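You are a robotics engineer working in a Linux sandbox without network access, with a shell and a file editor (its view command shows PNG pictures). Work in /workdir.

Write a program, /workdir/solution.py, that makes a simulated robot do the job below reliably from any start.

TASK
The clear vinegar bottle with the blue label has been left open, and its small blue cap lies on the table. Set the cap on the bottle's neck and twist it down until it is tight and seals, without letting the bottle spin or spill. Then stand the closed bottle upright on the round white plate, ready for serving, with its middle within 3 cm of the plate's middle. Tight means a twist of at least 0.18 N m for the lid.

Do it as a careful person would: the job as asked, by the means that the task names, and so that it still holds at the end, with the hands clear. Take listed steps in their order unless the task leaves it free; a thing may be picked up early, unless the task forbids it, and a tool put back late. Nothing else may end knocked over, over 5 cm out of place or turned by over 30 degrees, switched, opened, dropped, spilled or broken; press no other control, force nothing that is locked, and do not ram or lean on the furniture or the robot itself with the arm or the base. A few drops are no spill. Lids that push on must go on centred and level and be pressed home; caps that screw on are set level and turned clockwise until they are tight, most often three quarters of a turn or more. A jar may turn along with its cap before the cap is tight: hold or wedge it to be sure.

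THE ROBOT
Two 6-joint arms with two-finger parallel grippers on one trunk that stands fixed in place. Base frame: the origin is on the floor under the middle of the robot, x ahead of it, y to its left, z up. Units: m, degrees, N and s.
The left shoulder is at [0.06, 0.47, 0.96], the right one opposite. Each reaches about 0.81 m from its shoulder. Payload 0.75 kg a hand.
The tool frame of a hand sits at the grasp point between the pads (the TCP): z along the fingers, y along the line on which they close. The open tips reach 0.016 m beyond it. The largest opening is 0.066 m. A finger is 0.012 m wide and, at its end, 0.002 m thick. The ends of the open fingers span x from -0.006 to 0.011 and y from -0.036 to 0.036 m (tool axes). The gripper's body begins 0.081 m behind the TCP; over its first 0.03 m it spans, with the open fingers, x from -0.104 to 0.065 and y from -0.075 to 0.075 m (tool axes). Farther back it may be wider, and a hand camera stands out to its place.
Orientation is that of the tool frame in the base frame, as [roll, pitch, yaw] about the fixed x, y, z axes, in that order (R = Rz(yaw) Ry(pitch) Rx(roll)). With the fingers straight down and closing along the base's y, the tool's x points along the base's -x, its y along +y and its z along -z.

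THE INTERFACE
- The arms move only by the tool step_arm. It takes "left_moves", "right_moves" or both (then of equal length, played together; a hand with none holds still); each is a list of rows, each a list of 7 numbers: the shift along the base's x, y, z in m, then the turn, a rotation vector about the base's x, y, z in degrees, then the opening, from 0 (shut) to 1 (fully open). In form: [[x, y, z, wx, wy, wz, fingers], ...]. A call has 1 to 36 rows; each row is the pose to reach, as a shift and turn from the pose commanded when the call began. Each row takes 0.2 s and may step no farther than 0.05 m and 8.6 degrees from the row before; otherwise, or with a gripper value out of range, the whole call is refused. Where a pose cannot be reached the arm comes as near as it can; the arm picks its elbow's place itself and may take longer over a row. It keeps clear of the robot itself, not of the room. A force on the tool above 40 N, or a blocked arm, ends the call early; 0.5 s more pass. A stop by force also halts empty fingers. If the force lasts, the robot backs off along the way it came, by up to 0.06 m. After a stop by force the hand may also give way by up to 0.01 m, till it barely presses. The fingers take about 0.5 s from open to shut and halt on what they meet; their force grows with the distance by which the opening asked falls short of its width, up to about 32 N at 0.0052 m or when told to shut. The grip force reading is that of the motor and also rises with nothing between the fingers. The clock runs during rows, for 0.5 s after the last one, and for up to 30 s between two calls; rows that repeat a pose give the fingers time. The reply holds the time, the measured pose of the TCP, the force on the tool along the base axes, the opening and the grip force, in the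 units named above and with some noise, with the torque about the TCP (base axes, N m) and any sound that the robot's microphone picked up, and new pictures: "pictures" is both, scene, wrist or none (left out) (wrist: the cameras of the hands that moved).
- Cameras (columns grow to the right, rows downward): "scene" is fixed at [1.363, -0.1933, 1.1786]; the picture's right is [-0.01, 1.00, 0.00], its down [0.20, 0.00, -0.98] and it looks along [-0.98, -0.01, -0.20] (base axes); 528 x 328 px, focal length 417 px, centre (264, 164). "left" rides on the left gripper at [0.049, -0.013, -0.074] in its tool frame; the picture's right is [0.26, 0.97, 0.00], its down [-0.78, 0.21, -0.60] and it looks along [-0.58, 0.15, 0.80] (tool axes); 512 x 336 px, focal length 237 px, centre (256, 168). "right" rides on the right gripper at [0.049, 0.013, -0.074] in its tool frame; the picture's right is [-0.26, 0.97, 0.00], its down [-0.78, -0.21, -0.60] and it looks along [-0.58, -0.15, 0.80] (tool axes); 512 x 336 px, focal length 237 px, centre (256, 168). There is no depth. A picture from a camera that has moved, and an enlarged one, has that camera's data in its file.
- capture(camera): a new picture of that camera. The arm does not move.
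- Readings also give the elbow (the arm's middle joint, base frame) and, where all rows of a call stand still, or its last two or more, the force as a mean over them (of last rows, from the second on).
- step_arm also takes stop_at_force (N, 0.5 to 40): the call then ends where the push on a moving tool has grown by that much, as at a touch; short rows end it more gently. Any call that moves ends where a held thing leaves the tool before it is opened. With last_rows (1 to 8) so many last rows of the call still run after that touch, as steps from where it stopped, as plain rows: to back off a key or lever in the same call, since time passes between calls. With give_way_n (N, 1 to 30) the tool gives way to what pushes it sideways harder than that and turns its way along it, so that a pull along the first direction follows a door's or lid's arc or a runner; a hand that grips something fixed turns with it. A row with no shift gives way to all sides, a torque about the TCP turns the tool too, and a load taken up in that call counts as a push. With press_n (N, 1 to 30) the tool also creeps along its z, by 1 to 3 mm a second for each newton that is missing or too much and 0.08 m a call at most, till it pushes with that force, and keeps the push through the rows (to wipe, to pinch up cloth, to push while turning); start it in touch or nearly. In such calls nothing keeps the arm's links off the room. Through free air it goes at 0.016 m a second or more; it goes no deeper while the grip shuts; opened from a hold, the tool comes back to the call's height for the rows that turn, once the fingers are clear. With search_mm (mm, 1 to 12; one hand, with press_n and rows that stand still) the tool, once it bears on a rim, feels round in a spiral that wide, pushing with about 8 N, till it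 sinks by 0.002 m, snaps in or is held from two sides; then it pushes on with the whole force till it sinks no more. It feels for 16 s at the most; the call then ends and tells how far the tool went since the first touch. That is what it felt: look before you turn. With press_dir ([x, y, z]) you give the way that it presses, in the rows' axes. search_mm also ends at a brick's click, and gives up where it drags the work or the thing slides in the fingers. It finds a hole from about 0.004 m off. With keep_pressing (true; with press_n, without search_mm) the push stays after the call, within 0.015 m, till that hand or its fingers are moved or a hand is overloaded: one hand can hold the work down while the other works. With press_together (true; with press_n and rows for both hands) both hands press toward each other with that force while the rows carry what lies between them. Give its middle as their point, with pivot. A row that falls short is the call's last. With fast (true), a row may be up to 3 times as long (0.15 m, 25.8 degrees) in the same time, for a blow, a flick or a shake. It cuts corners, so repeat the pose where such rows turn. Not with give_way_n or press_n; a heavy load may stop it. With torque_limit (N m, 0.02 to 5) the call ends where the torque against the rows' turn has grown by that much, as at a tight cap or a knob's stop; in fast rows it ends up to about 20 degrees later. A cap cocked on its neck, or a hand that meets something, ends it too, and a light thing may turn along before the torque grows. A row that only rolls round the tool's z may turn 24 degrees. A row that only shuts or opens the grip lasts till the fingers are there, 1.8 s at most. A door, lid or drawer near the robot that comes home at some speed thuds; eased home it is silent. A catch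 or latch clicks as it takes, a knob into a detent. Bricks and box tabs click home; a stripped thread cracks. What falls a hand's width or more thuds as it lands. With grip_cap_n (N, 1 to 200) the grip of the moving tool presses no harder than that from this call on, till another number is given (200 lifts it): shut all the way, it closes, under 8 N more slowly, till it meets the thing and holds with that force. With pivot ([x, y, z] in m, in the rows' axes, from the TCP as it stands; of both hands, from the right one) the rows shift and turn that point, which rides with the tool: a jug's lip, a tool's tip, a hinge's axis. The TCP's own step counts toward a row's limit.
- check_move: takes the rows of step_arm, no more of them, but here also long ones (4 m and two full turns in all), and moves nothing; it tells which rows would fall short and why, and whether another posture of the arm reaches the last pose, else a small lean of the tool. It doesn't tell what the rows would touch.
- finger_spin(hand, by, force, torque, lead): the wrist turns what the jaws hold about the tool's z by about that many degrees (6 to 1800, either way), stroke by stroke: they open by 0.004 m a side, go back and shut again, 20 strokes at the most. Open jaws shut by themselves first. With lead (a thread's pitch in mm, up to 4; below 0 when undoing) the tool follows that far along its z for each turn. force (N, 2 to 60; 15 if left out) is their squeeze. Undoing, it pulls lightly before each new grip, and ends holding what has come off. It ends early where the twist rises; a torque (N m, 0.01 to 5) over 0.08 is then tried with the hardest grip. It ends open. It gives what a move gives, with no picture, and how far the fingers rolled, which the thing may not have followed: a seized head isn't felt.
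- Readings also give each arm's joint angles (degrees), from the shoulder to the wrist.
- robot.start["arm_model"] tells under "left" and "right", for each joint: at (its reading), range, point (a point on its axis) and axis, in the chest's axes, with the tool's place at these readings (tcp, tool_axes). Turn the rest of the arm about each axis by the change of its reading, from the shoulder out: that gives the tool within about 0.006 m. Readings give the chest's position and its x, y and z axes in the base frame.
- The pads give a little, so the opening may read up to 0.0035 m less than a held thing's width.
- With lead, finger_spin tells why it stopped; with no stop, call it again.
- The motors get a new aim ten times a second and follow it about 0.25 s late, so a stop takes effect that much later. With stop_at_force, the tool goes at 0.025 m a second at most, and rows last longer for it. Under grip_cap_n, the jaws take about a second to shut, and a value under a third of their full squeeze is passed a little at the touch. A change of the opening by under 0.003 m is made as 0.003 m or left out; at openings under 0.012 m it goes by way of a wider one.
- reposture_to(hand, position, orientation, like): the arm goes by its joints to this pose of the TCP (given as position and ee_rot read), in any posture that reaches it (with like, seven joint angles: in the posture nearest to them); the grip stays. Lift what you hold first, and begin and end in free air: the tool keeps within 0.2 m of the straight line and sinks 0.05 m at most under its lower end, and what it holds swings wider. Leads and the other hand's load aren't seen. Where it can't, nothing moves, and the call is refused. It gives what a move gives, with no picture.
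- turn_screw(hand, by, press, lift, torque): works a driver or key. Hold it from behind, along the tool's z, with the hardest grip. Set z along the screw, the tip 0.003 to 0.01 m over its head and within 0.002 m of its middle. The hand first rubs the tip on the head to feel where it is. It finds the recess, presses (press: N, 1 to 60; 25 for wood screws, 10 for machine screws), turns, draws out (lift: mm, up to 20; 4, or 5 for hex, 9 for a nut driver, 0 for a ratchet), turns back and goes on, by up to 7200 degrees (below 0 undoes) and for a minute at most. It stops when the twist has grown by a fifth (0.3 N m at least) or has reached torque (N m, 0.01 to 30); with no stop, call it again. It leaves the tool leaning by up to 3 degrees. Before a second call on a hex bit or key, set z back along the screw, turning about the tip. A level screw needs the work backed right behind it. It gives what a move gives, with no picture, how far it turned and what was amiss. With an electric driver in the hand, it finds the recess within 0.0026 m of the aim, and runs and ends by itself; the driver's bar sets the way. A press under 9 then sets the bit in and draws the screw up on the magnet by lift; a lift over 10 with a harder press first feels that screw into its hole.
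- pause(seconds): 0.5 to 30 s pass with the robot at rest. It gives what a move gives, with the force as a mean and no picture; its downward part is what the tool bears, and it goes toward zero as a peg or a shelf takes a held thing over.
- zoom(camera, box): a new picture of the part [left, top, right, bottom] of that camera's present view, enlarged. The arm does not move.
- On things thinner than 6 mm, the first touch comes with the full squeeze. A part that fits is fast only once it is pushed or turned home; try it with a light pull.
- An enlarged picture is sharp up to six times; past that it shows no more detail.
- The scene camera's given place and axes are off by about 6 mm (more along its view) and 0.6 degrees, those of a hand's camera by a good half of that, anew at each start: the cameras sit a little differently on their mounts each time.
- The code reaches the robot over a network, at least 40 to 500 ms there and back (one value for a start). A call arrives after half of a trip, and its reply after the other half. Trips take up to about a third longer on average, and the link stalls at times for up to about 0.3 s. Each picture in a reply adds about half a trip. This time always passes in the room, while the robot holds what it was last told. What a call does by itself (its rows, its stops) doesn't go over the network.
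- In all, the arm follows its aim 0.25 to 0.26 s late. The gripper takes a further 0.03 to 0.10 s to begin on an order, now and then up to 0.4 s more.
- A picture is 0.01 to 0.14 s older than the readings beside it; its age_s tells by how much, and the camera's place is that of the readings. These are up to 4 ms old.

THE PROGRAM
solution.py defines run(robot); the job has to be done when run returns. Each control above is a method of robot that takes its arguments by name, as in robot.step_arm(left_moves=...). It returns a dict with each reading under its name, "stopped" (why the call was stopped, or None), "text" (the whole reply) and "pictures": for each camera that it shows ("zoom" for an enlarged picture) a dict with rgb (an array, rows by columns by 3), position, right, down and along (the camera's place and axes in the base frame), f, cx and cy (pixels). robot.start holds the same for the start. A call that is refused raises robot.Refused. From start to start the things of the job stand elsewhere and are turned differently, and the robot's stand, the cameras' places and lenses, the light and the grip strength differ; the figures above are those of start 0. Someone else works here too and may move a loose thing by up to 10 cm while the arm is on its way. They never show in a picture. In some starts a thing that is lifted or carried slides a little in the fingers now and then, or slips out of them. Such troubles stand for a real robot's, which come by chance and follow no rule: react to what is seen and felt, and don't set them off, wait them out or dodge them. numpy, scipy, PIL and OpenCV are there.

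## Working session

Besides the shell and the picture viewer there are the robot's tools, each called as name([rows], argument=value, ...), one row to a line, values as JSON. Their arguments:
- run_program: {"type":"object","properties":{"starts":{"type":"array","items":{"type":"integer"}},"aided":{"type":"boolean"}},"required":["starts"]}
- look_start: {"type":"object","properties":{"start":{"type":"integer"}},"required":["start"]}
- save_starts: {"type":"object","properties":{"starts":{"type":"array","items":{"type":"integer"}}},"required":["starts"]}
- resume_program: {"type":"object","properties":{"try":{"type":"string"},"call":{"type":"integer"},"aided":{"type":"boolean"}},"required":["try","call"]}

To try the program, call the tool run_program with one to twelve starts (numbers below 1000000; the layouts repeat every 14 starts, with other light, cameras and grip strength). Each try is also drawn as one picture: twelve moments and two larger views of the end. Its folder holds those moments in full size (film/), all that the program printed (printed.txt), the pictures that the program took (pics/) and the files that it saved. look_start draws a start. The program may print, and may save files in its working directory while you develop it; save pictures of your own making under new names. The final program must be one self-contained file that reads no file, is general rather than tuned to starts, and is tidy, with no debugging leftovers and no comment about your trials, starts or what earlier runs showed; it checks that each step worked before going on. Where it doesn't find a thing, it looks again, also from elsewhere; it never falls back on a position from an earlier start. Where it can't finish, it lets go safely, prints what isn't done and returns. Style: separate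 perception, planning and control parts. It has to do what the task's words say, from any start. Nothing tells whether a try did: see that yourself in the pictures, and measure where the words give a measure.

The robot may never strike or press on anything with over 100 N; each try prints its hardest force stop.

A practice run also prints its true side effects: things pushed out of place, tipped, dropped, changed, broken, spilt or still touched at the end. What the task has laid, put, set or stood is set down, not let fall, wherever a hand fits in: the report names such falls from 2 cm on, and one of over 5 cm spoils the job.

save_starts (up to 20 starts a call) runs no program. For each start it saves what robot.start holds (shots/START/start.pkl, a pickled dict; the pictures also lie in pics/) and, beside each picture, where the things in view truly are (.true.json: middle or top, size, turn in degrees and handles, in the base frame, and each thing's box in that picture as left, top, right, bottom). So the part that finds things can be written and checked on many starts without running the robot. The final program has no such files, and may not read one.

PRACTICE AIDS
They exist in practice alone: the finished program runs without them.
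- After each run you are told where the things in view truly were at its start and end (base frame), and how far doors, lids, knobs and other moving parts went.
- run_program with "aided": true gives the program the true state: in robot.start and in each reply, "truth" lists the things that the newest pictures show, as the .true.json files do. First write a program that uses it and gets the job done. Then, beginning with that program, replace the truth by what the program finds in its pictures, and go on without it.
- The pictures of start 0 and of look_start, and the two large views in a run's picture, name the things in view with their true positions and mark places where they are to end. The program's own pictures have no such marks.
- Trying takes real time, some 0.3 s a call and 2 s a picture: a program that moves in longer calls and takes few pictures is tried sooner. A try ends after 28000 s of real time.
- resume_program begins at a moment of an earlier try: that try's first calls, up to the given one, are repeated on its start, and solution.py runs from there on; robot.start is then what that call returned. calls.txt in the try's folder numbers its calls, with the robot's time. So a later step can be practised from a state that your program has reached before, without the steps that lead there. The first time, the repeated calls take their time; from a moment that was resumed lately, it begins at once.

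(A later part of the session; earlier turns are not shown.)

```bash
cd /workdir; ls; cat build.sh; wc -l src/*; cat src/a_head.py src/b_view.py
```

```text
__pycache__
build.sh
dev.py
fing.py
kin.py
lat.py
lat0.py
lv.py
pics
runs
sheet.py
shots
solution.py
src
start0
t1.py
t2.py
view
#!/bin/sh
out=solution.py; : > $out
for f in "$@"; do cat src/$f.py >> $out; done
python3 -m py_compile $out
   60 src/a_head.py
  164 src/b_view.py
   97 src/c_fit.py
   12 src/dbg.py
  145 src/f_hand.py
   63 src/x1.py
   43 src/x2.py
  584 total
"""Screw the blue cap onto the vinegar bottle, then stand the bottle on the white plate.

The left hand holds the bottle by its neck from the side; the right hand fetches the cap and
turns it tight from above. The joint readings are several degrees off, so every picture is
levelled on the tablecloth's regular print and every close move is steered by the hand's camera.
"""
import cv2
import numpy as np
from scipy.spatial.transform import Rotation

# ------------------------------------------------------------------ sizes of the things (m)
TABLE_Z = 0.75
CLOTH_WAVES = np.array([20.0, 21.25])  # repeats of the print per metre, along x and y
CAP_RADIUS, CAP_HEIGHT = 0.0156, 0.018
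CAP_PROFILE = ((CAP_RADIUS, -0.0088), (CAP_RADIUS, 0.0076), (0.0145, 0.0089))  # radius, height
RING_PROFILE = ((0.0156, -0.002), (0.0156, 0.002))  # the blue ring under the bottle's thread
RING_HEIGHT, MOUTH_HEIGHT = 0.2155, 0.233  # over the bottle's foot
NECK_RADIUS, BOTTLE_RADIUS = 0.013, 0.033
LABEL_HEIGHTS = (0.02, 0.118)
PLATE_RADIUS, PLATE_RIM, PLATE_FLOOR = 0.099, 0.02, 0.009

# ------------------------------------------------------------------ the robot
FULL_GAP = 0.066
SHOULDER = {"left": np.array([0.06, 0.47]), "right": np.array([0.06, -0.47])}
CAMERA_PLACE = {"left": np.array([0.049, -0.013, -0.074]), "right": np.array([0.049, 0.013, -0.074])}
CAMERA_AXES = {  # rows: the picture's right, down and along, in tool axes
    side: np.array([[s * 0.2559, 0.9667, 0.0], [-0.7759, s * 0.2053, -0.5965], [-0.5767, s * 0.1527, 0.8026]])
    for side, s in (("left", 1), ("right", -1))}
FINGER_OUTLINE = np.array([  # tool x, y outward from the pad, tool z
    [-0.0079, 0.0017, -0.004], [-0.0013, 0.0, 0.016], [0.0087, 0.0, 0.016],
    [0.0087, 0.0016, 0.016], [0.0126, 0.0105, -0.004]])
JOINT_PLAY = np.radians([0.22, 0.9, 0.45, 0.24, 0.36, 0.25])  # half the band in which friction holds a joint
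UP = np.array([0.0, 0.0, 1.0])


class Trouble(Exception):
    """A step of the job could not be done."""


def norm(v):
    return float(np.linalg.norm(v))


def unit(v):
    return np.asarray(v, float) / np.linalg.norm(v, axis=-1, keepdims=True)


def at_height(place, z):
    return np.array([place[0], place[1], z])


def apart(a, b):
    """Level distance between two places."""
    return norm(np.asarray(a)[:2] - np.asarray(b)[:2])


def angle_between(a, b):
    return float(np.degrees(np.arccos(np.clip(unit(a) @ unit(b), -1, 1))))


# ================================================================== PERCEPTION
class View:
    """A picture with its camera's place and axes."""

    def __init__(self, picture, position=None, axes=None):
        self.picture = picture
        self.rgb = np.asarray(picture["rgb"], np.float32)
        self.f = float(picture["f"])
        self.centre = np.array([picture["cx"], picture["cy"]], float)
        self.size = np.array(self.rgb.shape[1::-1])
        self.position = np.array(picture["position"] if position is None else position, float)
        if axes is None:
            axes = Rotation.from_matrix([picture[k] for k in ("right", "down", "along")]).as_matrix()
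        self.axes = axes

    def moved(self, turn, shift):
        return View(self.picture, self.position + shift, self.axes @ Rotation.from_rotvec(turn).as_matrix().T)

    def depth(self, points):
        return (points - self.position) @ self.axes[2]

    def project(self, points):
        local = (np.asarray(points, float) - self.position) @ self.axes.T
        return self.centre + self.f * local[..., :2] / np.maximum(local[..., 2:], 1e-3)

    def ray(self, pixels):
        flat = (np.asarray(pixels, float) - self.centre) / self.f
        return flat @ self.axes[:2] + self.axes[2]

    def on_plane(self, pixels, z):
        ray = self.ray(pixels)
        return self.position + ray * (z - self.position[2]) / ray[..., 2:]

    def shows(self, points, margin=1):
        pixels = self.project(points)
        return np.all((pixels > margin) & (pixels < self.size - margin), axis=-1) & (self.depth(points) > 0.02)

    def log_grey(self):
        return np.log(self.rgb.mean(axis=2) + 25)

    def blue(self):
        """How much bluer than grey each pixel is."""
        red, green, blue = np.moveaxis(self.rgb, 2, 0)
        return blue - np.maximum(red, green)


def sample(image, pixels):
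    """The image at these pixel coordinates (any shape, last axis column and row)."""
    pixels = np.asarray(pixels, np.float32)
    flat = np.clip(pixels.reshape(-1, 2) - 0.5, -9, 9999)
    padded = np.resize(flat, (len(flat) // 1024 + 1, 1024, 2))
    values = cv2.remap(image, padded, None, cv2.INTER_LINEAR, borderMode=cv2.BORDER_REPLICATE)
    return values.ravel()[:len(flat)].reshape(pixels.shape[:-1])


def blur(image, sigma):
    return cv2.GaussianBlur(image, (0, 0), sigma)


def robust_solve(rows, values, weights, scale):
    """Weighted least squares that discounts outliers; also gives the weights that remain."""
    kept = weights
    for _ in range(6):
        solution = np.linalg.solve((rows.T * kept) @ rows + 1e-6 * np.eye(rows.shape[1]), (rows.T * kept) @ values)
        kept = weights / (1 + ((rows @ solution - values) / scale) ** 2)
    return solution, kept


class Cloth:
    """Finds a camera's true tilt, heading and height from the regular print of the tablecloth."""

    STEP, CELL = 0.002, 6

    def __init__(self):
        x, y = np.meshgrid(0.1 + self.STEP * np.arange(312), -0.66 + self.STEP * np.arange(660), indexing="ij")
        self.grid = np.stack([x, y, np.full_like(x, TABLE_Z)], axis=-1)
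        self.nodes = self._shrink(self.grid)
        self.vectors = np.array([CLOTH_WAVES, CLOTH_WAVES * [1, -1]])
        self.carriers = {n: [np.exp(-2j * np.pi * n * self.grid[..., :2] @ k).astype(np.complex64)
                             for k in self.vectors] for n in (1, 2)}

    def _shrink(self, image):
        size = (image.shape[1] // self.CELL, image.shape[0] // self.CELL)
        return cv2.resize(image, size, interpolation=cv2.INTER_AREA)

    def waves(self, view, harmonic, window):
        """The print's two diagonal waves at each node, and how clearly both show there (0 to 1)."""
        seen = view.shows(self.grid).astype(np.float32)
        flat = sample(blur(view.log_grey(), 0.6), view.project(self.grid)) * seen
        detail = np.clip(flat - blur(flat, 5) / np.maximum(blur(seen, 5), 1e-3), -0.7, 0.7) * seen

        def local(image):
            return blur(self._shrink(np.ascontiguousarray(image)), window / self.STEP / self.CELL)

        contrast = np.sqrt(local(detail ** 2)) + 0.03
        waves = [(local(detail * c.real) + 1j * local(detail * c.imag)) / contrast for c in self.carriers[harmonic]]
        clear = np.clip((np.minimum(abs(waves[0]), abs(waves[1])) - 0.08) / 0.1, 0, 1) ** 2
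        return waves, clear * (local(seen) > 0.9)

    def _sensitivity(self, view):
        """How each node slides on the table as the camera turns about x, y, z and rises."""
        rays = self.nodes - view.position
        motions = [np.cross(axis, rays) for axis in np.eye(3)] + [np.broadcast_to(UP, rays.shape)]
        return np.stack([(m - rays * m[..., 2:] / rays[..., 2:])[..., :2] for m in motions], axis=-1)

    def _refine(self, view, harmonic, window, by_slope):
        """One step; the phase's slope needs no close guess, the phase itself is more exact."""
        waves, clear = self.waves(view, harmonic, window)
        slide = self._sensitivity(view)
        rows, values, weights = [], [], []
        for index, wave in enumerate(waves):
            phase = 2 * np.pi * harmonic * np.einsum("k,ijkl->ijl", self.vectors[index], slide)
            if by_slope:
                for a, b in ((np.s_[:-1], np.s_[1:]), (np.s_[:, :-1], np.s_[:, 1:])):
                    rows.append((phase[b] - phase[a]).reshape(-1, 4))
                    values.append(np.angle(wave[b] * np.conj(wave[a])).ravel())
                    weights.append((clear[a] * clear[b]).ravel())
            else:
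                offset = np.broadcast_to(np.eye(2)[index], clear.shape + (2,))
                rows.append(np.concatenate([phase, offset], axis=-1).reshape(-1, 6))
                values.append(np.angle(wave * np.conj((wave * clear).sum())).ravel())
                weights.append(clear.ravel())
        rows, values, weights = (np.concatenate(part) for part in (rows, values, weights))
        used = weights > 0
        if weights.sum() < 30:
            return view, 0.0, 0.0
        step, kept = robust_solve(rows[used], values[used], weights[used], 0.05 if by_slope else 0.15)
        return view.moved(step[:3], step[3] * UP), kept.sum() / 2, kept.sum() / weights.sum()

    def level(self, view):
        """The view with its camera corrected, or None where too little of the cloth shows."""
        fine = [(2, 0.018, True), (2, 0.018, False), (2, 0.015, False)]
        for steps in (fine, [(1, 0.025, True)] * 2 + fine, [(2, 0.012, True)] * 3 + fine):
            result = view
            for step in steps:
                result, nodes, agreement = self._refine(result, *step)
            if nodes > 110 and agreement > 0.68 and abs(result.position[2] - view.position[2]) < 0.035:
                return result
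        return None


def camera_place_on_hand(picture, side, gap):
    """Where the hand's camera really sits in the tool frame, from the outline of the fingertips."""
    view = View(picture, np.zeros(3), CAMERA_AXES[side])
    points, normals = [], []
    for sign in (1, -1):
        corners = FINGER_OUTLINE * [1, sign, 1] + [0, sign * gap / 2, 0]
        for start, count in ((0, 30), (1, 20), (3, 30)):
            ends = corners[start:start + 2]
            along = np.diff(view.project(ends - CAMERA_PLACE[side]), axis=0)[0]
            points.append(ends[0] + np.linspace(0.08, 0.92, count)[:, None] * (ends[1] - ends[0]))
            normals.append(np.tile(sign * unit([along[1], -along[0]]), (count, 1)))
    points, normals = np.concatenate(points), np.concatenate(normals)
    place, grey = CAMERA_PLACE[side], view.log_grey()
    for step, count, reach in ((0.0008, 12, 2.0), (0.0003, 5, 1.2), (0.0001, 4, 1.0)):
        ticks = step * np.arange(-count, count + 1)
        places = place + np.stack(np.meshgrid(ticks, ticks, ticks), axis=-1).reshape(-1, 3)
        pixels, image = view.project(points - places[:, None]), blur(grey, reach / 2.5)
        outside, inside, deep = (sample(image, pixels + k * reach * normals) for k in (1, -1, -3))
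        score = (np.clip(outside - inside, -0.5, 0.5) - np.minimum(abs(deep - inside), 0.5)).mean(axis=1)
        place = places[score.argmax()]
    return place, float(score.max())
```

```bash
cd /workdir; cat src/c_fit.py src/f_hand.py src/dbg.py
```

```text
def circle(axis, count):
    first = unit(np.cross(axis, [1.0, 0, 0] if abs(axis[0]) < 0.9 else [0, 1.0, 0]))
    angles = np.linspace(0, 2 * np.pi, count, endpoint=False)[:, None]
    return np.cos(angles) * first + np.sin(angles) * np.cross(axis, first)


def silhouette(view, centre, axis, profile, count=120):
    """Points on the outline of a round body (as offsets from its centre) and their outward normals."""
    body = np.concatenate([radius * circle(axis, 72) + height * axis for radius, height in profile])
    pixels = view.project(centre + body)
    hull = cv2.convexHull(pixels.astype(np.float32), returnPoints=False)[:, 0]
    hull = np.append(hull, hull[0])
    edges = np.diff(pixels[hull], axis=0)
    run = np.append(0, np.cumsum(np.linalg.norm(edges, axis=1)))
    ticks = (np.arange(count) + 0.5) / count * run[-1]
    offsets = np.stack([np.interp(ticks, run, body[hull, k]) for k in range(3)], axis=1)
    normals = unit(edges[np.searchsorted(run, ticks) - 1][:, ::-1] * [1, -1])
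    outward = np.sum(normals * (view.project(centre + offsets) - pixels.mean(axis=0)))
    return offsets, normals * np.sign(outward)


class Fit:
    """A round blue body as seen: its centre, its axis and the share of its outline that was found."""

    def __init__(self, centre, axis, support):
        self.centre, self.axis, self.support = centre, axis, support


def fit_blue_body(view, profile, centre, axis=UP, search=0.01, visible=None, height_known=False, tilts=False):
    """Fit a round blue body's outline to the picture, starting within `search` of the guess."""
    blue = blur(view.blue(), 0.7)
    scale = view.f / view.depth(centre)
    width = max(1.0, 0.0005 * scale)

    def outline(centre, axis):
        offsets, normals = silhouette(view, centre, axis, profile)
        keep = np.ones(len(offsets), bool) if visible is None else visible(centre, offsets)
        return offsets[keep], normals[keep]

    def edge_step(pixels, normals, reach):
        return sample(blue, pixels - reach * normals) - sample(blue, pixels + reach * normals)

    offsets, normals = outline(centre, axis)
    if len(offsets) < 20 or not view.shows(centre, -search * scale):
        return Fit(centre, axis, 0.0)
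    ticks = np.arange(-search, search + 1e-6, 0.0007)
    shifts = np.stack(np.meshgrid(ticks, ticks), axis=-1).reshape(-1, 2) * scale
    shifts = shifts[np.linalg.norm(shifts, axis=1) <= search * scale + 1]
    middle, best = view.project(centre), -np.inf
    spokes = view.project(centre + offsets[::2]) - middle
    for size in (0.88, 0.94, 1.0, 1.06, 1.13):
        steps = edge_step(middle + size * spokes + shifts[:, None], normals[::2], max(1.0, 0.0009 * scale))
        score = np.clip(steps, -10, 45).mean(axis=1)
        if score.max() > best:
            best, shift, depth = score.max(), shifts[score.argmax()], view.depth(centre) / size
    known_z = centre[2]
    centre = view.position + view.ray(middle + shift) * depth
    for reach in (0.0025, 0.0016, 0.001, 0.001, 0.001):
        offsets, normals = outline(centre, axis)
        pixels = view.project(centre + offsets)
        ticks = np.linspace(-1, 1, 41) * max(2.0, reach * scale)
        steps = edge_step(pixels[:, None] + ticks[:, None] * normals[:, None], normals[:, None], width)
        peak = steps.max(axis=1)
        top = np.maximum(steps - 0.7 * peak[:, None], 0) + 1e-6
        found = top @ ticks / top.sum(axis=1)
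        weights = np.clip((peak - 8) / 20, 0, 1) * view.shows(centre + offsets, 2 * width)
        if weights.sum() < 8:
            return Fit(centre, axis, 0.0)
        leans = circle(axis, 4)[:2]
        motions = [np.tile(d, (len(offsets), 1)) for d in np.eye(3)] + [np.cross(d, offsets) / 0.02 for d in leans]
        rows = np.stack([np.sum((view.project(centre + offsets + 1e-4 * m) - pixels) * normals, axis=1)
                         for m in motions], axis=1) / 1e-4 / scale
        pins = np.diag([0, 0, 30.0 * height_known] + [0.1 if tilts else 1e3] * 2)
        tolerance = max(0.00015, 0.5 / scale)
        step, kept = np.zeros(5), weights
        for _ in range(6):
            step = np.linalg.solve((rows.T * kept) @ rows + pins ** 2 + 1e-3 * np.eye(5),
                                   (rows.T * kept) @ found / scale + pins[2] ** 2 * (known_z - centre[2]))
            kept = weights / (1 + ((rows @ step - found / scale) / tolerance) ** 4)
        centre = centre + step[:3]
        axis = Rotation.from_rotvec(step[3:] @ leans / 0.02).apply(axis)
    return Fit(centre, axis, float(kept.mean()))


def fit_ring(view, guess, axis=UP, **options):
    """The ring on the bottle's neck; its far side is left out, as the glass distorts it."""
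    def near_side(centre, offsets):
        toward = view.position - centre
        return offsets @ unit(toward - (toward @ axis) * axis) > -0.004

    return fit_blue_body(view, RING_PROFILE, guess, axis, visible=near_side, **options)


def fit_cap(view, guess, axis=UP, **options):
    return fit_blue_body(view, CAP_PROFILE, guess, axis, **options)


# ================================================================== CONTROL
class Hand:
    """One arm. Its poses are the readings, corrected by what its camera last saw of the cloth."""

    def __init__(self, rig, side):
        self.rig, self.side = rig, side
        self.model = rig.robot.start["arm_model"][side]
        self.camera_place = CAMERA_PLACE[side]
        self.turn_error, self.height_error = Rotation.identity(), 0.0
        self.slack = np.zeros(6)  # how far each joint's command leads the joint
        self.opening = 1.0

    def read(self, name):
        return self.rig.readings[f"{self.side}_{name}"]

    @property
    def position(self):
        return np.array(self.read("position")) + self.height_error * UP

    @property
    def rotation(self):
        return self.turn_error * Rotation.from_euler("xyz", self.read("ee_rot"), degrees=True)

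    @property
    def gap(self):
        return self.read("finger_gap")

    def to_base(self, point):
        return self.position + self.rotation.apply(point)

    def to_tool(self, point):
        return self.rotation.inv().apply(point - self.position)

    # -------------------------------------------------------------- seeing
    def calibrate(self, picture):
        place, score = camera_place_on_hand(picture, self.side, self.gap)
        if score > 0.12:
            self.camera_place = place
        return score > 0.12

    def view(self, picture):
        return View(picture, self.to_base(self.camera_place), CAMERA_AXES[self.side] @ self.rotation.as_matrix().T)

    def look(self, picture=None):
        """A new picture; where it shows the cloth, the hand's pose is corrected by it."""
        picture = picture or self.rig.call("capture", camera=self.side)["pictures"][self.side]
        level = self.rig.cloth.level(self.view(picture))
        if level is not None:
            rotation = Rotation.from_matrix(level.axes.T @ CAMERA_AXES[self.side])
            self.turn_error = rotation * self.rotation.inv() * self.turn_error
            self.height_error += level.position[2] - self.to_base(self.camera_place)[2]
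        debug('look', self.side, None if level is None else np.degrees(self.turn_error.as_rotvec()), self.height_error * 1000)
        return self.view(picture)

    def zoom(self, view, point, half_size):
        return self.view(self.rig.zoom(self.side, view, point, half_size))

    # -------------------------------------------------------------- moving
    def jacobian(self):
        """The tool's shift and turn for a turn of each of the six joints."""
        model, angles = self.model, self.read("joint angles")
        turn, shift, axes, points = Rotation.identity(), np.zeros(3), [], []
        for axis, point, at, angle in zip(model["axis"], model["point"], model["at"], angles):
            if any(axis):
                axes.append(turn.apply(unit(axis)))
                points.append(turn.apply(point) + shift)
                turn = turn * Rotation.from_rotvec(unit(axis) * np.radians(angle - at))
                shift = points[-1] - turn.apply(point)
        tcp = turn.apply(model["tcp"]) + shift
        return np.vstack([np.cross(axes, tcp - np.array(points)).T, np.transpose(axes)])

    def in_joints(self, twist):
        jacobian = self.jacobian()
        return np.linalg.solve(jacobian.T @ jacobian + 1e-5 * np.eye(6), jacobian.T @ twist)

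    def twist_to(self, position, rotation):
        return np.append(position - self.position, (rotation * self.rotation.inv()).as_rotvec())

    def step(self, twists, **options):
        """Run rows (shift in m, turn in radians) and keep track of the joints' slack."""
        position, rotation = self.position, self.rotation
        rows = [[*map(float, t[:3]), *map(float, np.degrees(t[3:])), float(self.opening)] for t in twists]
        reply = self.rig.call("step_arm", **{f"{self.side}_moves": rows}, **options)
        went = -self.twist_to(position, rotation)
        moved = self.in_joints(went)
        held = np.clip(self.slack + self.in_joints(twists[-1] - went), -JOINT_PLAY, JOINT_PLAY)
        self.slack = np.where(abs(moved) > np.radians(0.15), np.sign(moved) * JOINT_PLAY, held)
        return reply

    def move(self, position, rotation=None, speed=0.15, **options):
        """Go straight to a pose, first taking up the slack of the joints that have to turn."""
        twist = self.twist_to(position, self.rotation if rotation is None else rotation)
        wanted = self.in_joints(twist)
        take_up = np.where(abs(wanted) > np.radians(0.06), np.sign(wanted) * JOINT_PLAY - self.slack, 0)
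        lead = self.jacobian() @ take_up
        count = int(np.clip(np.ceil(max(1.4 * norm(twist[:3]) / (0.2 * speed), norm(twist[3:]) / 0.085)), 1, 34))
        ramp = np.arange(1, count + 1) / count
        ramp = 0.3 * ramp + 0.7 * (1 - np.cos(np.pi * ramp)) / 2
        reply = self.step([lead] + [lead + k * twist for k in ramp] + [lead + twist], **options)
        debug('  move', self.side, position, 'err', (self.position - position) * 1000,
              np.degrees(self.twist_to(position, rotation or self.rotation)[3:]), self.read('contact_force'), reply['stopped'])
        return reply

    def settle(self, position, rotation, tolerance=0.0008, tries=5, **options):
        """Move, and correct until the readings agree."""
        for _ in range(tries):
            reply = self.move(position, rotation, **options)
            error = self.twist_to(position, rotation)
            if reply["stopped"] or (norm(error[:3]) < tolerance and norm(error[3:]) < 12 * tolerance):
                break
        return reply

    def grip(self, gap, **options):
        self.opening = gap / FULL_GAP
        return self.step([np.zeros(6)] * 3, **options)

    def reposture(self, position, rotation, like):
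        angles = (self.turn_error.inv() * rotation).as_euler("xyz", degrees=True)
        self.rig.call("reposture_to", hand=self.side, position=[float(v) for v in position],
                      orientation=[float(v) for v in angles], like=[float(v) for v in like])
        self.slack = np.zeros(6)


class Rig:
    """The robot with its latest readings."""

    def __init__(self, robot):
        self.robot, self.readings, self.cloth = robot, dict(robot.start), Cloth()
        self.left, self.right = Hand(self, "left"), Hand(self, "right")

    def call(self, control, **arguments):
        reply = getattr(self.robot, control)(**arguments)
        self.readings.update(reply)
        record(control, arguments, reply)
        return reply

    def zoom(self, camera, view, point, half_size):
        """An enlarged picture of what lies within half_size of a point."""
        half = np.clip(view.f * half_size / view.depth(point), view.size[1] / 12, view.size[1] / 2.2)
        half = half * view.size / view.size[1]
        middle = np.clip(view.project(point), half, view.size - half)
        box = [int(round(v)) for v in (*(middle - half), *(middle + half))]
        return self.call("zoom", camera=camera, box=box)["pictures"]["zoom"]


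import pickle, warnings
LOG = []
def debug(*a):
    with np.printoptions(precision=4 , suppress=True, linewidth=200):
        print(f'[{len(LOG)}]', *[np.round(x, 4 if np.abs(x).max() < 1.3 and 0 else 4) if isinstance(x, (np.ndarray, float)) else x for x in a])
def record(control, arguments, reply):
    LOG.append((control, arguments, reply))
def note(*a):
    NOTES.append((len(LOG), *a))
NOTES = []
def dump():
    pickle.dump((LOG, NOTES), open('log.pkl', 'wb'))
```

```bash
cd /workdir; cat src/x1.py; cat lv.py dev.py sheet.py; ls tries* runs* 2>/dev/null
```

```text
def pointing_down(heading):
    return Rotation.from_euler("ZY", [heading, 180], degrees=True)
def pointing_level(heading):
    return Rotation.from_euler("ZYZ", [heading, 90, 180], degrees=True)
def bearing(a, b):
    return float(np.degrees(np.arctan2(b[1] - a[1], b[0] - a[0])))
def shot(rig, *cams):
    for c in cams:
        p = rig.call('capture', camera=c)['pictures'][c]
def run(robot):
    try: job(robot)
    finally: dump()
def job(robot):
    rig = Rig(robot); L, R = rig.left, rig.right
    T = {t['name']: t for t in robot.start['truth']}
    bottle = at_height(T['vinegar bottle']['centre'], 0.75); cap = np.array(T['lid']['centre']); plate = np.array(T['side plate']['centre'])
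    for h in (L, R):
        h.calibrate(robot.start['pictures'][h.side]); h.look(robot.start['pictures'][h.side])
    R.move(np.array([0.33, -0.33, 1.1]), pointing_down(0))
    ring = bottle + RING_HEIGHT * UP
    head = bearing(SHOULDER['left'], ring) + 12; rot = pointing_level(head); ahead = rot.apply(UP)
    L.move(at_height(L.position, 1.15))
    L.reposture(at_height(ring - 0.16 * ahead, 1.15), rot, [60, 10, 0, 130, -160, 50, 0])
    L.look()
    G = np.array([0.0155, 0, 0.003])
    for back, search in ((0.14, 0.035), (0.07, 0.02), (0.03, 0.008), (0, 0.006), (0, 0.004)):
        L.settle(ring - rot.apply(G) - back * ahead, rot, tolerance=0.001 if back < 0.05 else 0.005)
        v = L.look(); f = fit_ring(v, ring, search=search); debug('ring', f.centre, f.support, L.to_tool(f.centre) * 1000)
        ring = f.centre
    L.grip(0.034); L.grip(0.0, grip_cap_n=200); debug(L.gap, L.read('grip_force'), L.read('contact_force'))
    def ringlook():
        v = L.look(); f = fit_ring(v, L.to_base(G), search=0.01); debug('ring', f.centre, f.support, L.to_tool(f.centre) * 1000, L.gap, L.read('contact_force'), [(t['centre'], t['tilt'], t['yaw']) for t in rig.readings['truth'] if t['name'].startswith('vin')]); return f
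    ringlook()
    z0 = L.position[2]
    L.move(L.position + 0.02 * UP, rot, speed=0.05); ringlook(); shot(rig, 'scene')
    W = np.array([0.335, -0.06, 0])
    head = bearing(SHOULDER['left'], W) + 12; rot = pointing_level(head)
    L.settle(at_height(W, z0 + 0.012), rot, tolerance=0.003, speed=0.08); ringlook()
    for k in (0.008, 0.004, 0.0, -0.002):
        L.move(at_height(W, z0 + k), rot, speed=0.03); f = ringlook()
    ring = f.centre
    down = pointing_down(0)
    for up, search in ((0.12, 0.03), (0.04, 0.01), (0.0, 0.006), (0, 0.004)):
        R.settle(at_height(cap, 0.771 + up), down, tolerance=0.0008 if up < 0.05 else 0.005)
        v = R.look(); f = fit_cap(v, cap, search=search); debug('cap', f.centre, f.support, R.to_tool(f.centre) * 1000); cap = f.centre
    R.grip(0.04); R.grip(0.0); debug(R.gap, R.read('grip_force'))
    C = np.array([0, 0, 0.012])
    def caplook():
        v = R.look(); z = R.zoom(v, R.to_base(C + [0, 0, 0.015]), 0.04)
        f = fit_cap(z, R.to_base(C), -R.rotation.apply(UP), search=0.005, tilts=True); debug('cap', R.to_tool(f.centre) * 1000, R.rotation.inv().apply(f.axis), f.support, R.gap, [(t['centre'], t['tilt'], t['yaw']) for t in rig.readings['truth'] if t['name'] == 'lid'])
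        return z, f
    caplook()
    R.move(R.position + 0.05 * UP, down); caplook()
    R.move(at_height(R.position, 1.04), down)
    for up, search in ((0.035, 0.03), (0.02, 0.008), (0.008, 0.004), (0.004, 0.004)):
        R.settle(ring + (0.0175 + 0.021 + up) * UP, down, tolerance=0.0008)
        z, c = caplook(); f = fit_ring(z, ring, search=search); debug('ring', f.centre, f.support, (c.centre - f.centre) * 1000); ring = f.centre
    def sidelook():
        v = L.look(); z = L.zoom(v, L.to_base(G + [0.012, 0, 0]), 0.03)
        debug([(t['name'][:4], t['centre'], t['tilt'], t['yaw']) for t in rig.readings['truth'] if t['name'][:3] in ('lid', 'vin')], R.position, R.gap, R.read('contact_force'), R.read('torque'))
    sidelook()
    r = R.step([np.zeros(6)] * 15, press_n=5); print(r['text']); sidelook(); caplook()
    r = rig.call('finger_spin', hand='right', by=720, force=25, torque=0.3, lead=3); print(r['text']); sidelook(); shot(rig, 'scene', 'right')
import sys, pickle, numpy as np
from sheet import sheet
L,N=pickle.load(open(sys.argv[1]+'/log.pkl','rb'))
I=[(i+1,c,p['rgb']) for i,(k,a,r) in enumerate(L) for c,p in (r.get('pictures') or {}).items()]
if len(sys.argv)<3: print(' '.join(f'{i}{c[0]}' for i,c,_ in I))
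else:
    want=[int(x) for x in sys.argv[3:]]
    sel=[x for w in want for x in I if x[0]==w]
    cols=int(sys.argv[2])
    sheet([x[2] for x in sel],'view/a.png',cols,[x[:2] for x in sel],scale=min(1,3/cols))
import json, numpy as np, cv2
from PIL import Image
from scipy.spatial.transform import Rotation as Rot
def load(p):
    p=p.replace('.png','')
    d=json.load(open(p+'.json')); d={k:(np.array(v) if isinstance(v,list) else v) for k,v in d.items()}
    d['rgb']=np.array(Image.open(p+'.png').convert('RGB')); return d
def proj(p,X):
    d=np.asarray(X,float)-p['position']
    z=d@p['along']
    return np.stack([p['cx']+p['f']*(d@p['right'])/z,p['cy']+p['f']*(d@p['down'])/z],-1)
def ortho(p,x0=0.15,x1=0.7,y0=-0.6,y1=0.5,res=0.001,z=0.75):
    xs,ys=np.meshgrid(np.arange(x0,x1,res),np.arange(y0,y1,res),indexing='ij')
    uv=proj(p,np.stack([xs,ys,np.full_like(xs,z)],-1)).astype(np.float32)-0.5
    return cv2.remap(p['rgb'],uv[...,0],uv[...,1],cv2.INTER_LINEAR)
import sys, numpy as np
from PIL import Image, ImageDraw
def sheet(files,out,cols=3,labels=None,scale=1):
    ims=[Image.open(f).convert('RGB') if isinstance(f,str) else Image.fromarray(f) for f in files]
    if scale!=1: ims=[i.resize((int(i.width*scale),int(i.height*scale)),Image.LANCZOS) for i in ims]
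    w=max(i.width for i in ims);h=max(i.height for i in ims)
    rows=(len(ims)+cols-1)//cols
    S=Image.new('RGB',(w*cols,h*rows))
    d=ImageDraw.Draw(S)
    for k,i in enumerate(ims):
        S.paste(i,((k%cols)*w,(k//cols)*h))
        if labels: 
            d.rectangle([(k%cols)*w,(k//cols)*h,(k%cols)*w+6*len(str(labels[k]))+4,(k//cols)*h+12],fill=(0,0,0))
            d.text(((k%cols)*w+2,(k//cols)*h),str(labels[k]),fill=(255,255,0))
    S.save(out)
if __name__=='__main__':
    sheet(sys.argv[3:],sys.argv[1],int(sys.argv[2]),labels=[f[-30:] for f in sys.argv[3:]])
runs:
002_start3
003_start2
004_start2
005_start2
006_start1
006_start12
006_start2
```

```bash
cd /workdir; ls shots/0 shots/0/pics; cat shots/0/pics/000_scene.true.json | head -c 3000; echo; python3 sheet.py view/a.png 3 $(for s in 0 1 2 3; do for c in scene left right; do ls shots/$s/pics/*_$c.png; done; done)
```

```text
shots/0:
pics
start.pkl

shots/0/pics:
000_left.json
000_left.png
000_left.true.json
000_right.json
000_right.png
000_right.true.json
000_scene.json
000_scene.png
000_scene.true.json
{"time_s": 0.0, "things": [{"name": "vinegar bottle", "centre": [0.502, -0.099, 0.866], "size": [0.066, 0.066, 0.233], "yaw": 27.0, "tilt": 0, "foot_top_z": [0.75, 0.983], "box": [294, 170, 326, 280]}, {"name": "side plate", "centre": [0.438, 0.25, 0.76], "size": [0.2, 0.197, 0.02], "yaw": 90.0, "tilt": 0, "foot_top_z": [0.75, 0.77], "box": [410, 237, 503, 273]}]}
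```

View /workdir/view/a.png

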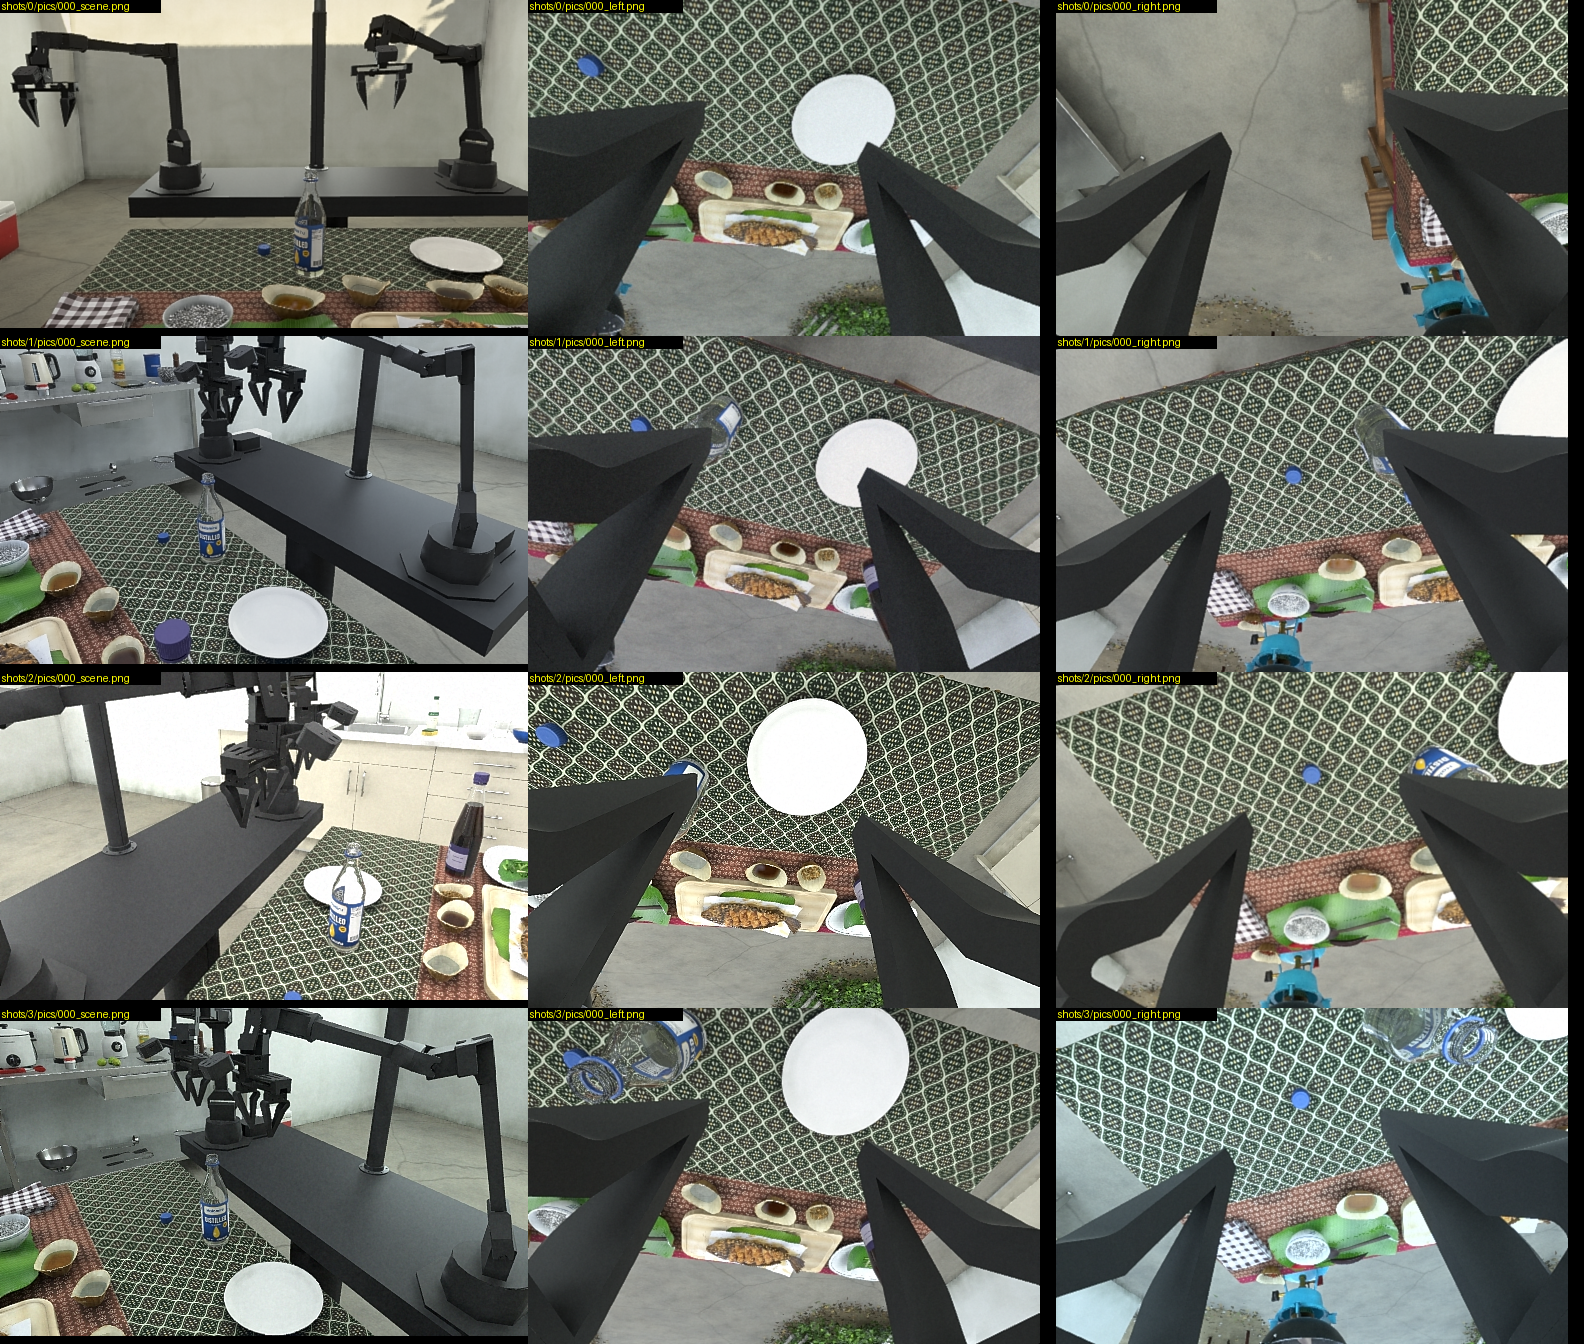

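```bash
cd /workdir; python3 lv.py runs/005_start2; cat runs/005_start2/calls.txt | tail -40 | cut -c1-200
```

```text
4l 6l 9l 12l 18l 23l 26l 28l 29s 33l 35l 37l 39l 41l 44r 48r 54r 58r 61r 62z 64r 65z 69r 70z 76r 77z 83r 84z 86r 87z 88l 89z 91l 92z 93r 94z 96l 97z 98s 99r
60 92.6 s step_arm
61 93.0 s capture
62 93.9 s zoom
63 96.0 s step_arm
64 96.4 s capture
65 97.1 s zoom
66 100.8 s step_arm
67 103.5 s step_arm
68 105.0 s step_arm
69 105.4 s capture
70 106.1 s zoom
71 108.0 s step_arm
72 109.6 s step_arm
73 111.1 s step_arm
74 112.6 s step_arm
75 114.1 s step_arm
76 114.5 s capture
77 115.1 s zoom
78 116.8 s step_arm
79 118.3 s step_arm
80 119.9 s step_arm
81 121.4 s step_arm
82 123.0 s step_arm
83 123.4 s capture
84 124.0 s zoom
85 125.7 s step_arm
86 126.1 s capture
87 126.7 s zoom
88 127.3 s capture
89 128.2 s zoom
90 132.4 s step_arm
91 132.8 s capture
92 133.7 s zoom
93 134.3 s capture
94 134.9 s zoom
95 167.9 s finger_spin
96 168.3 s capture
97 169.2 s zoom
98 169.8 s capture
99 170.4 s capture
```

```bash
cd /workdir; python3 lv.py runs/005_start2 3 18 23 26 41 58 62 69 70 77 88 89 98
```

```text
(no output)
```

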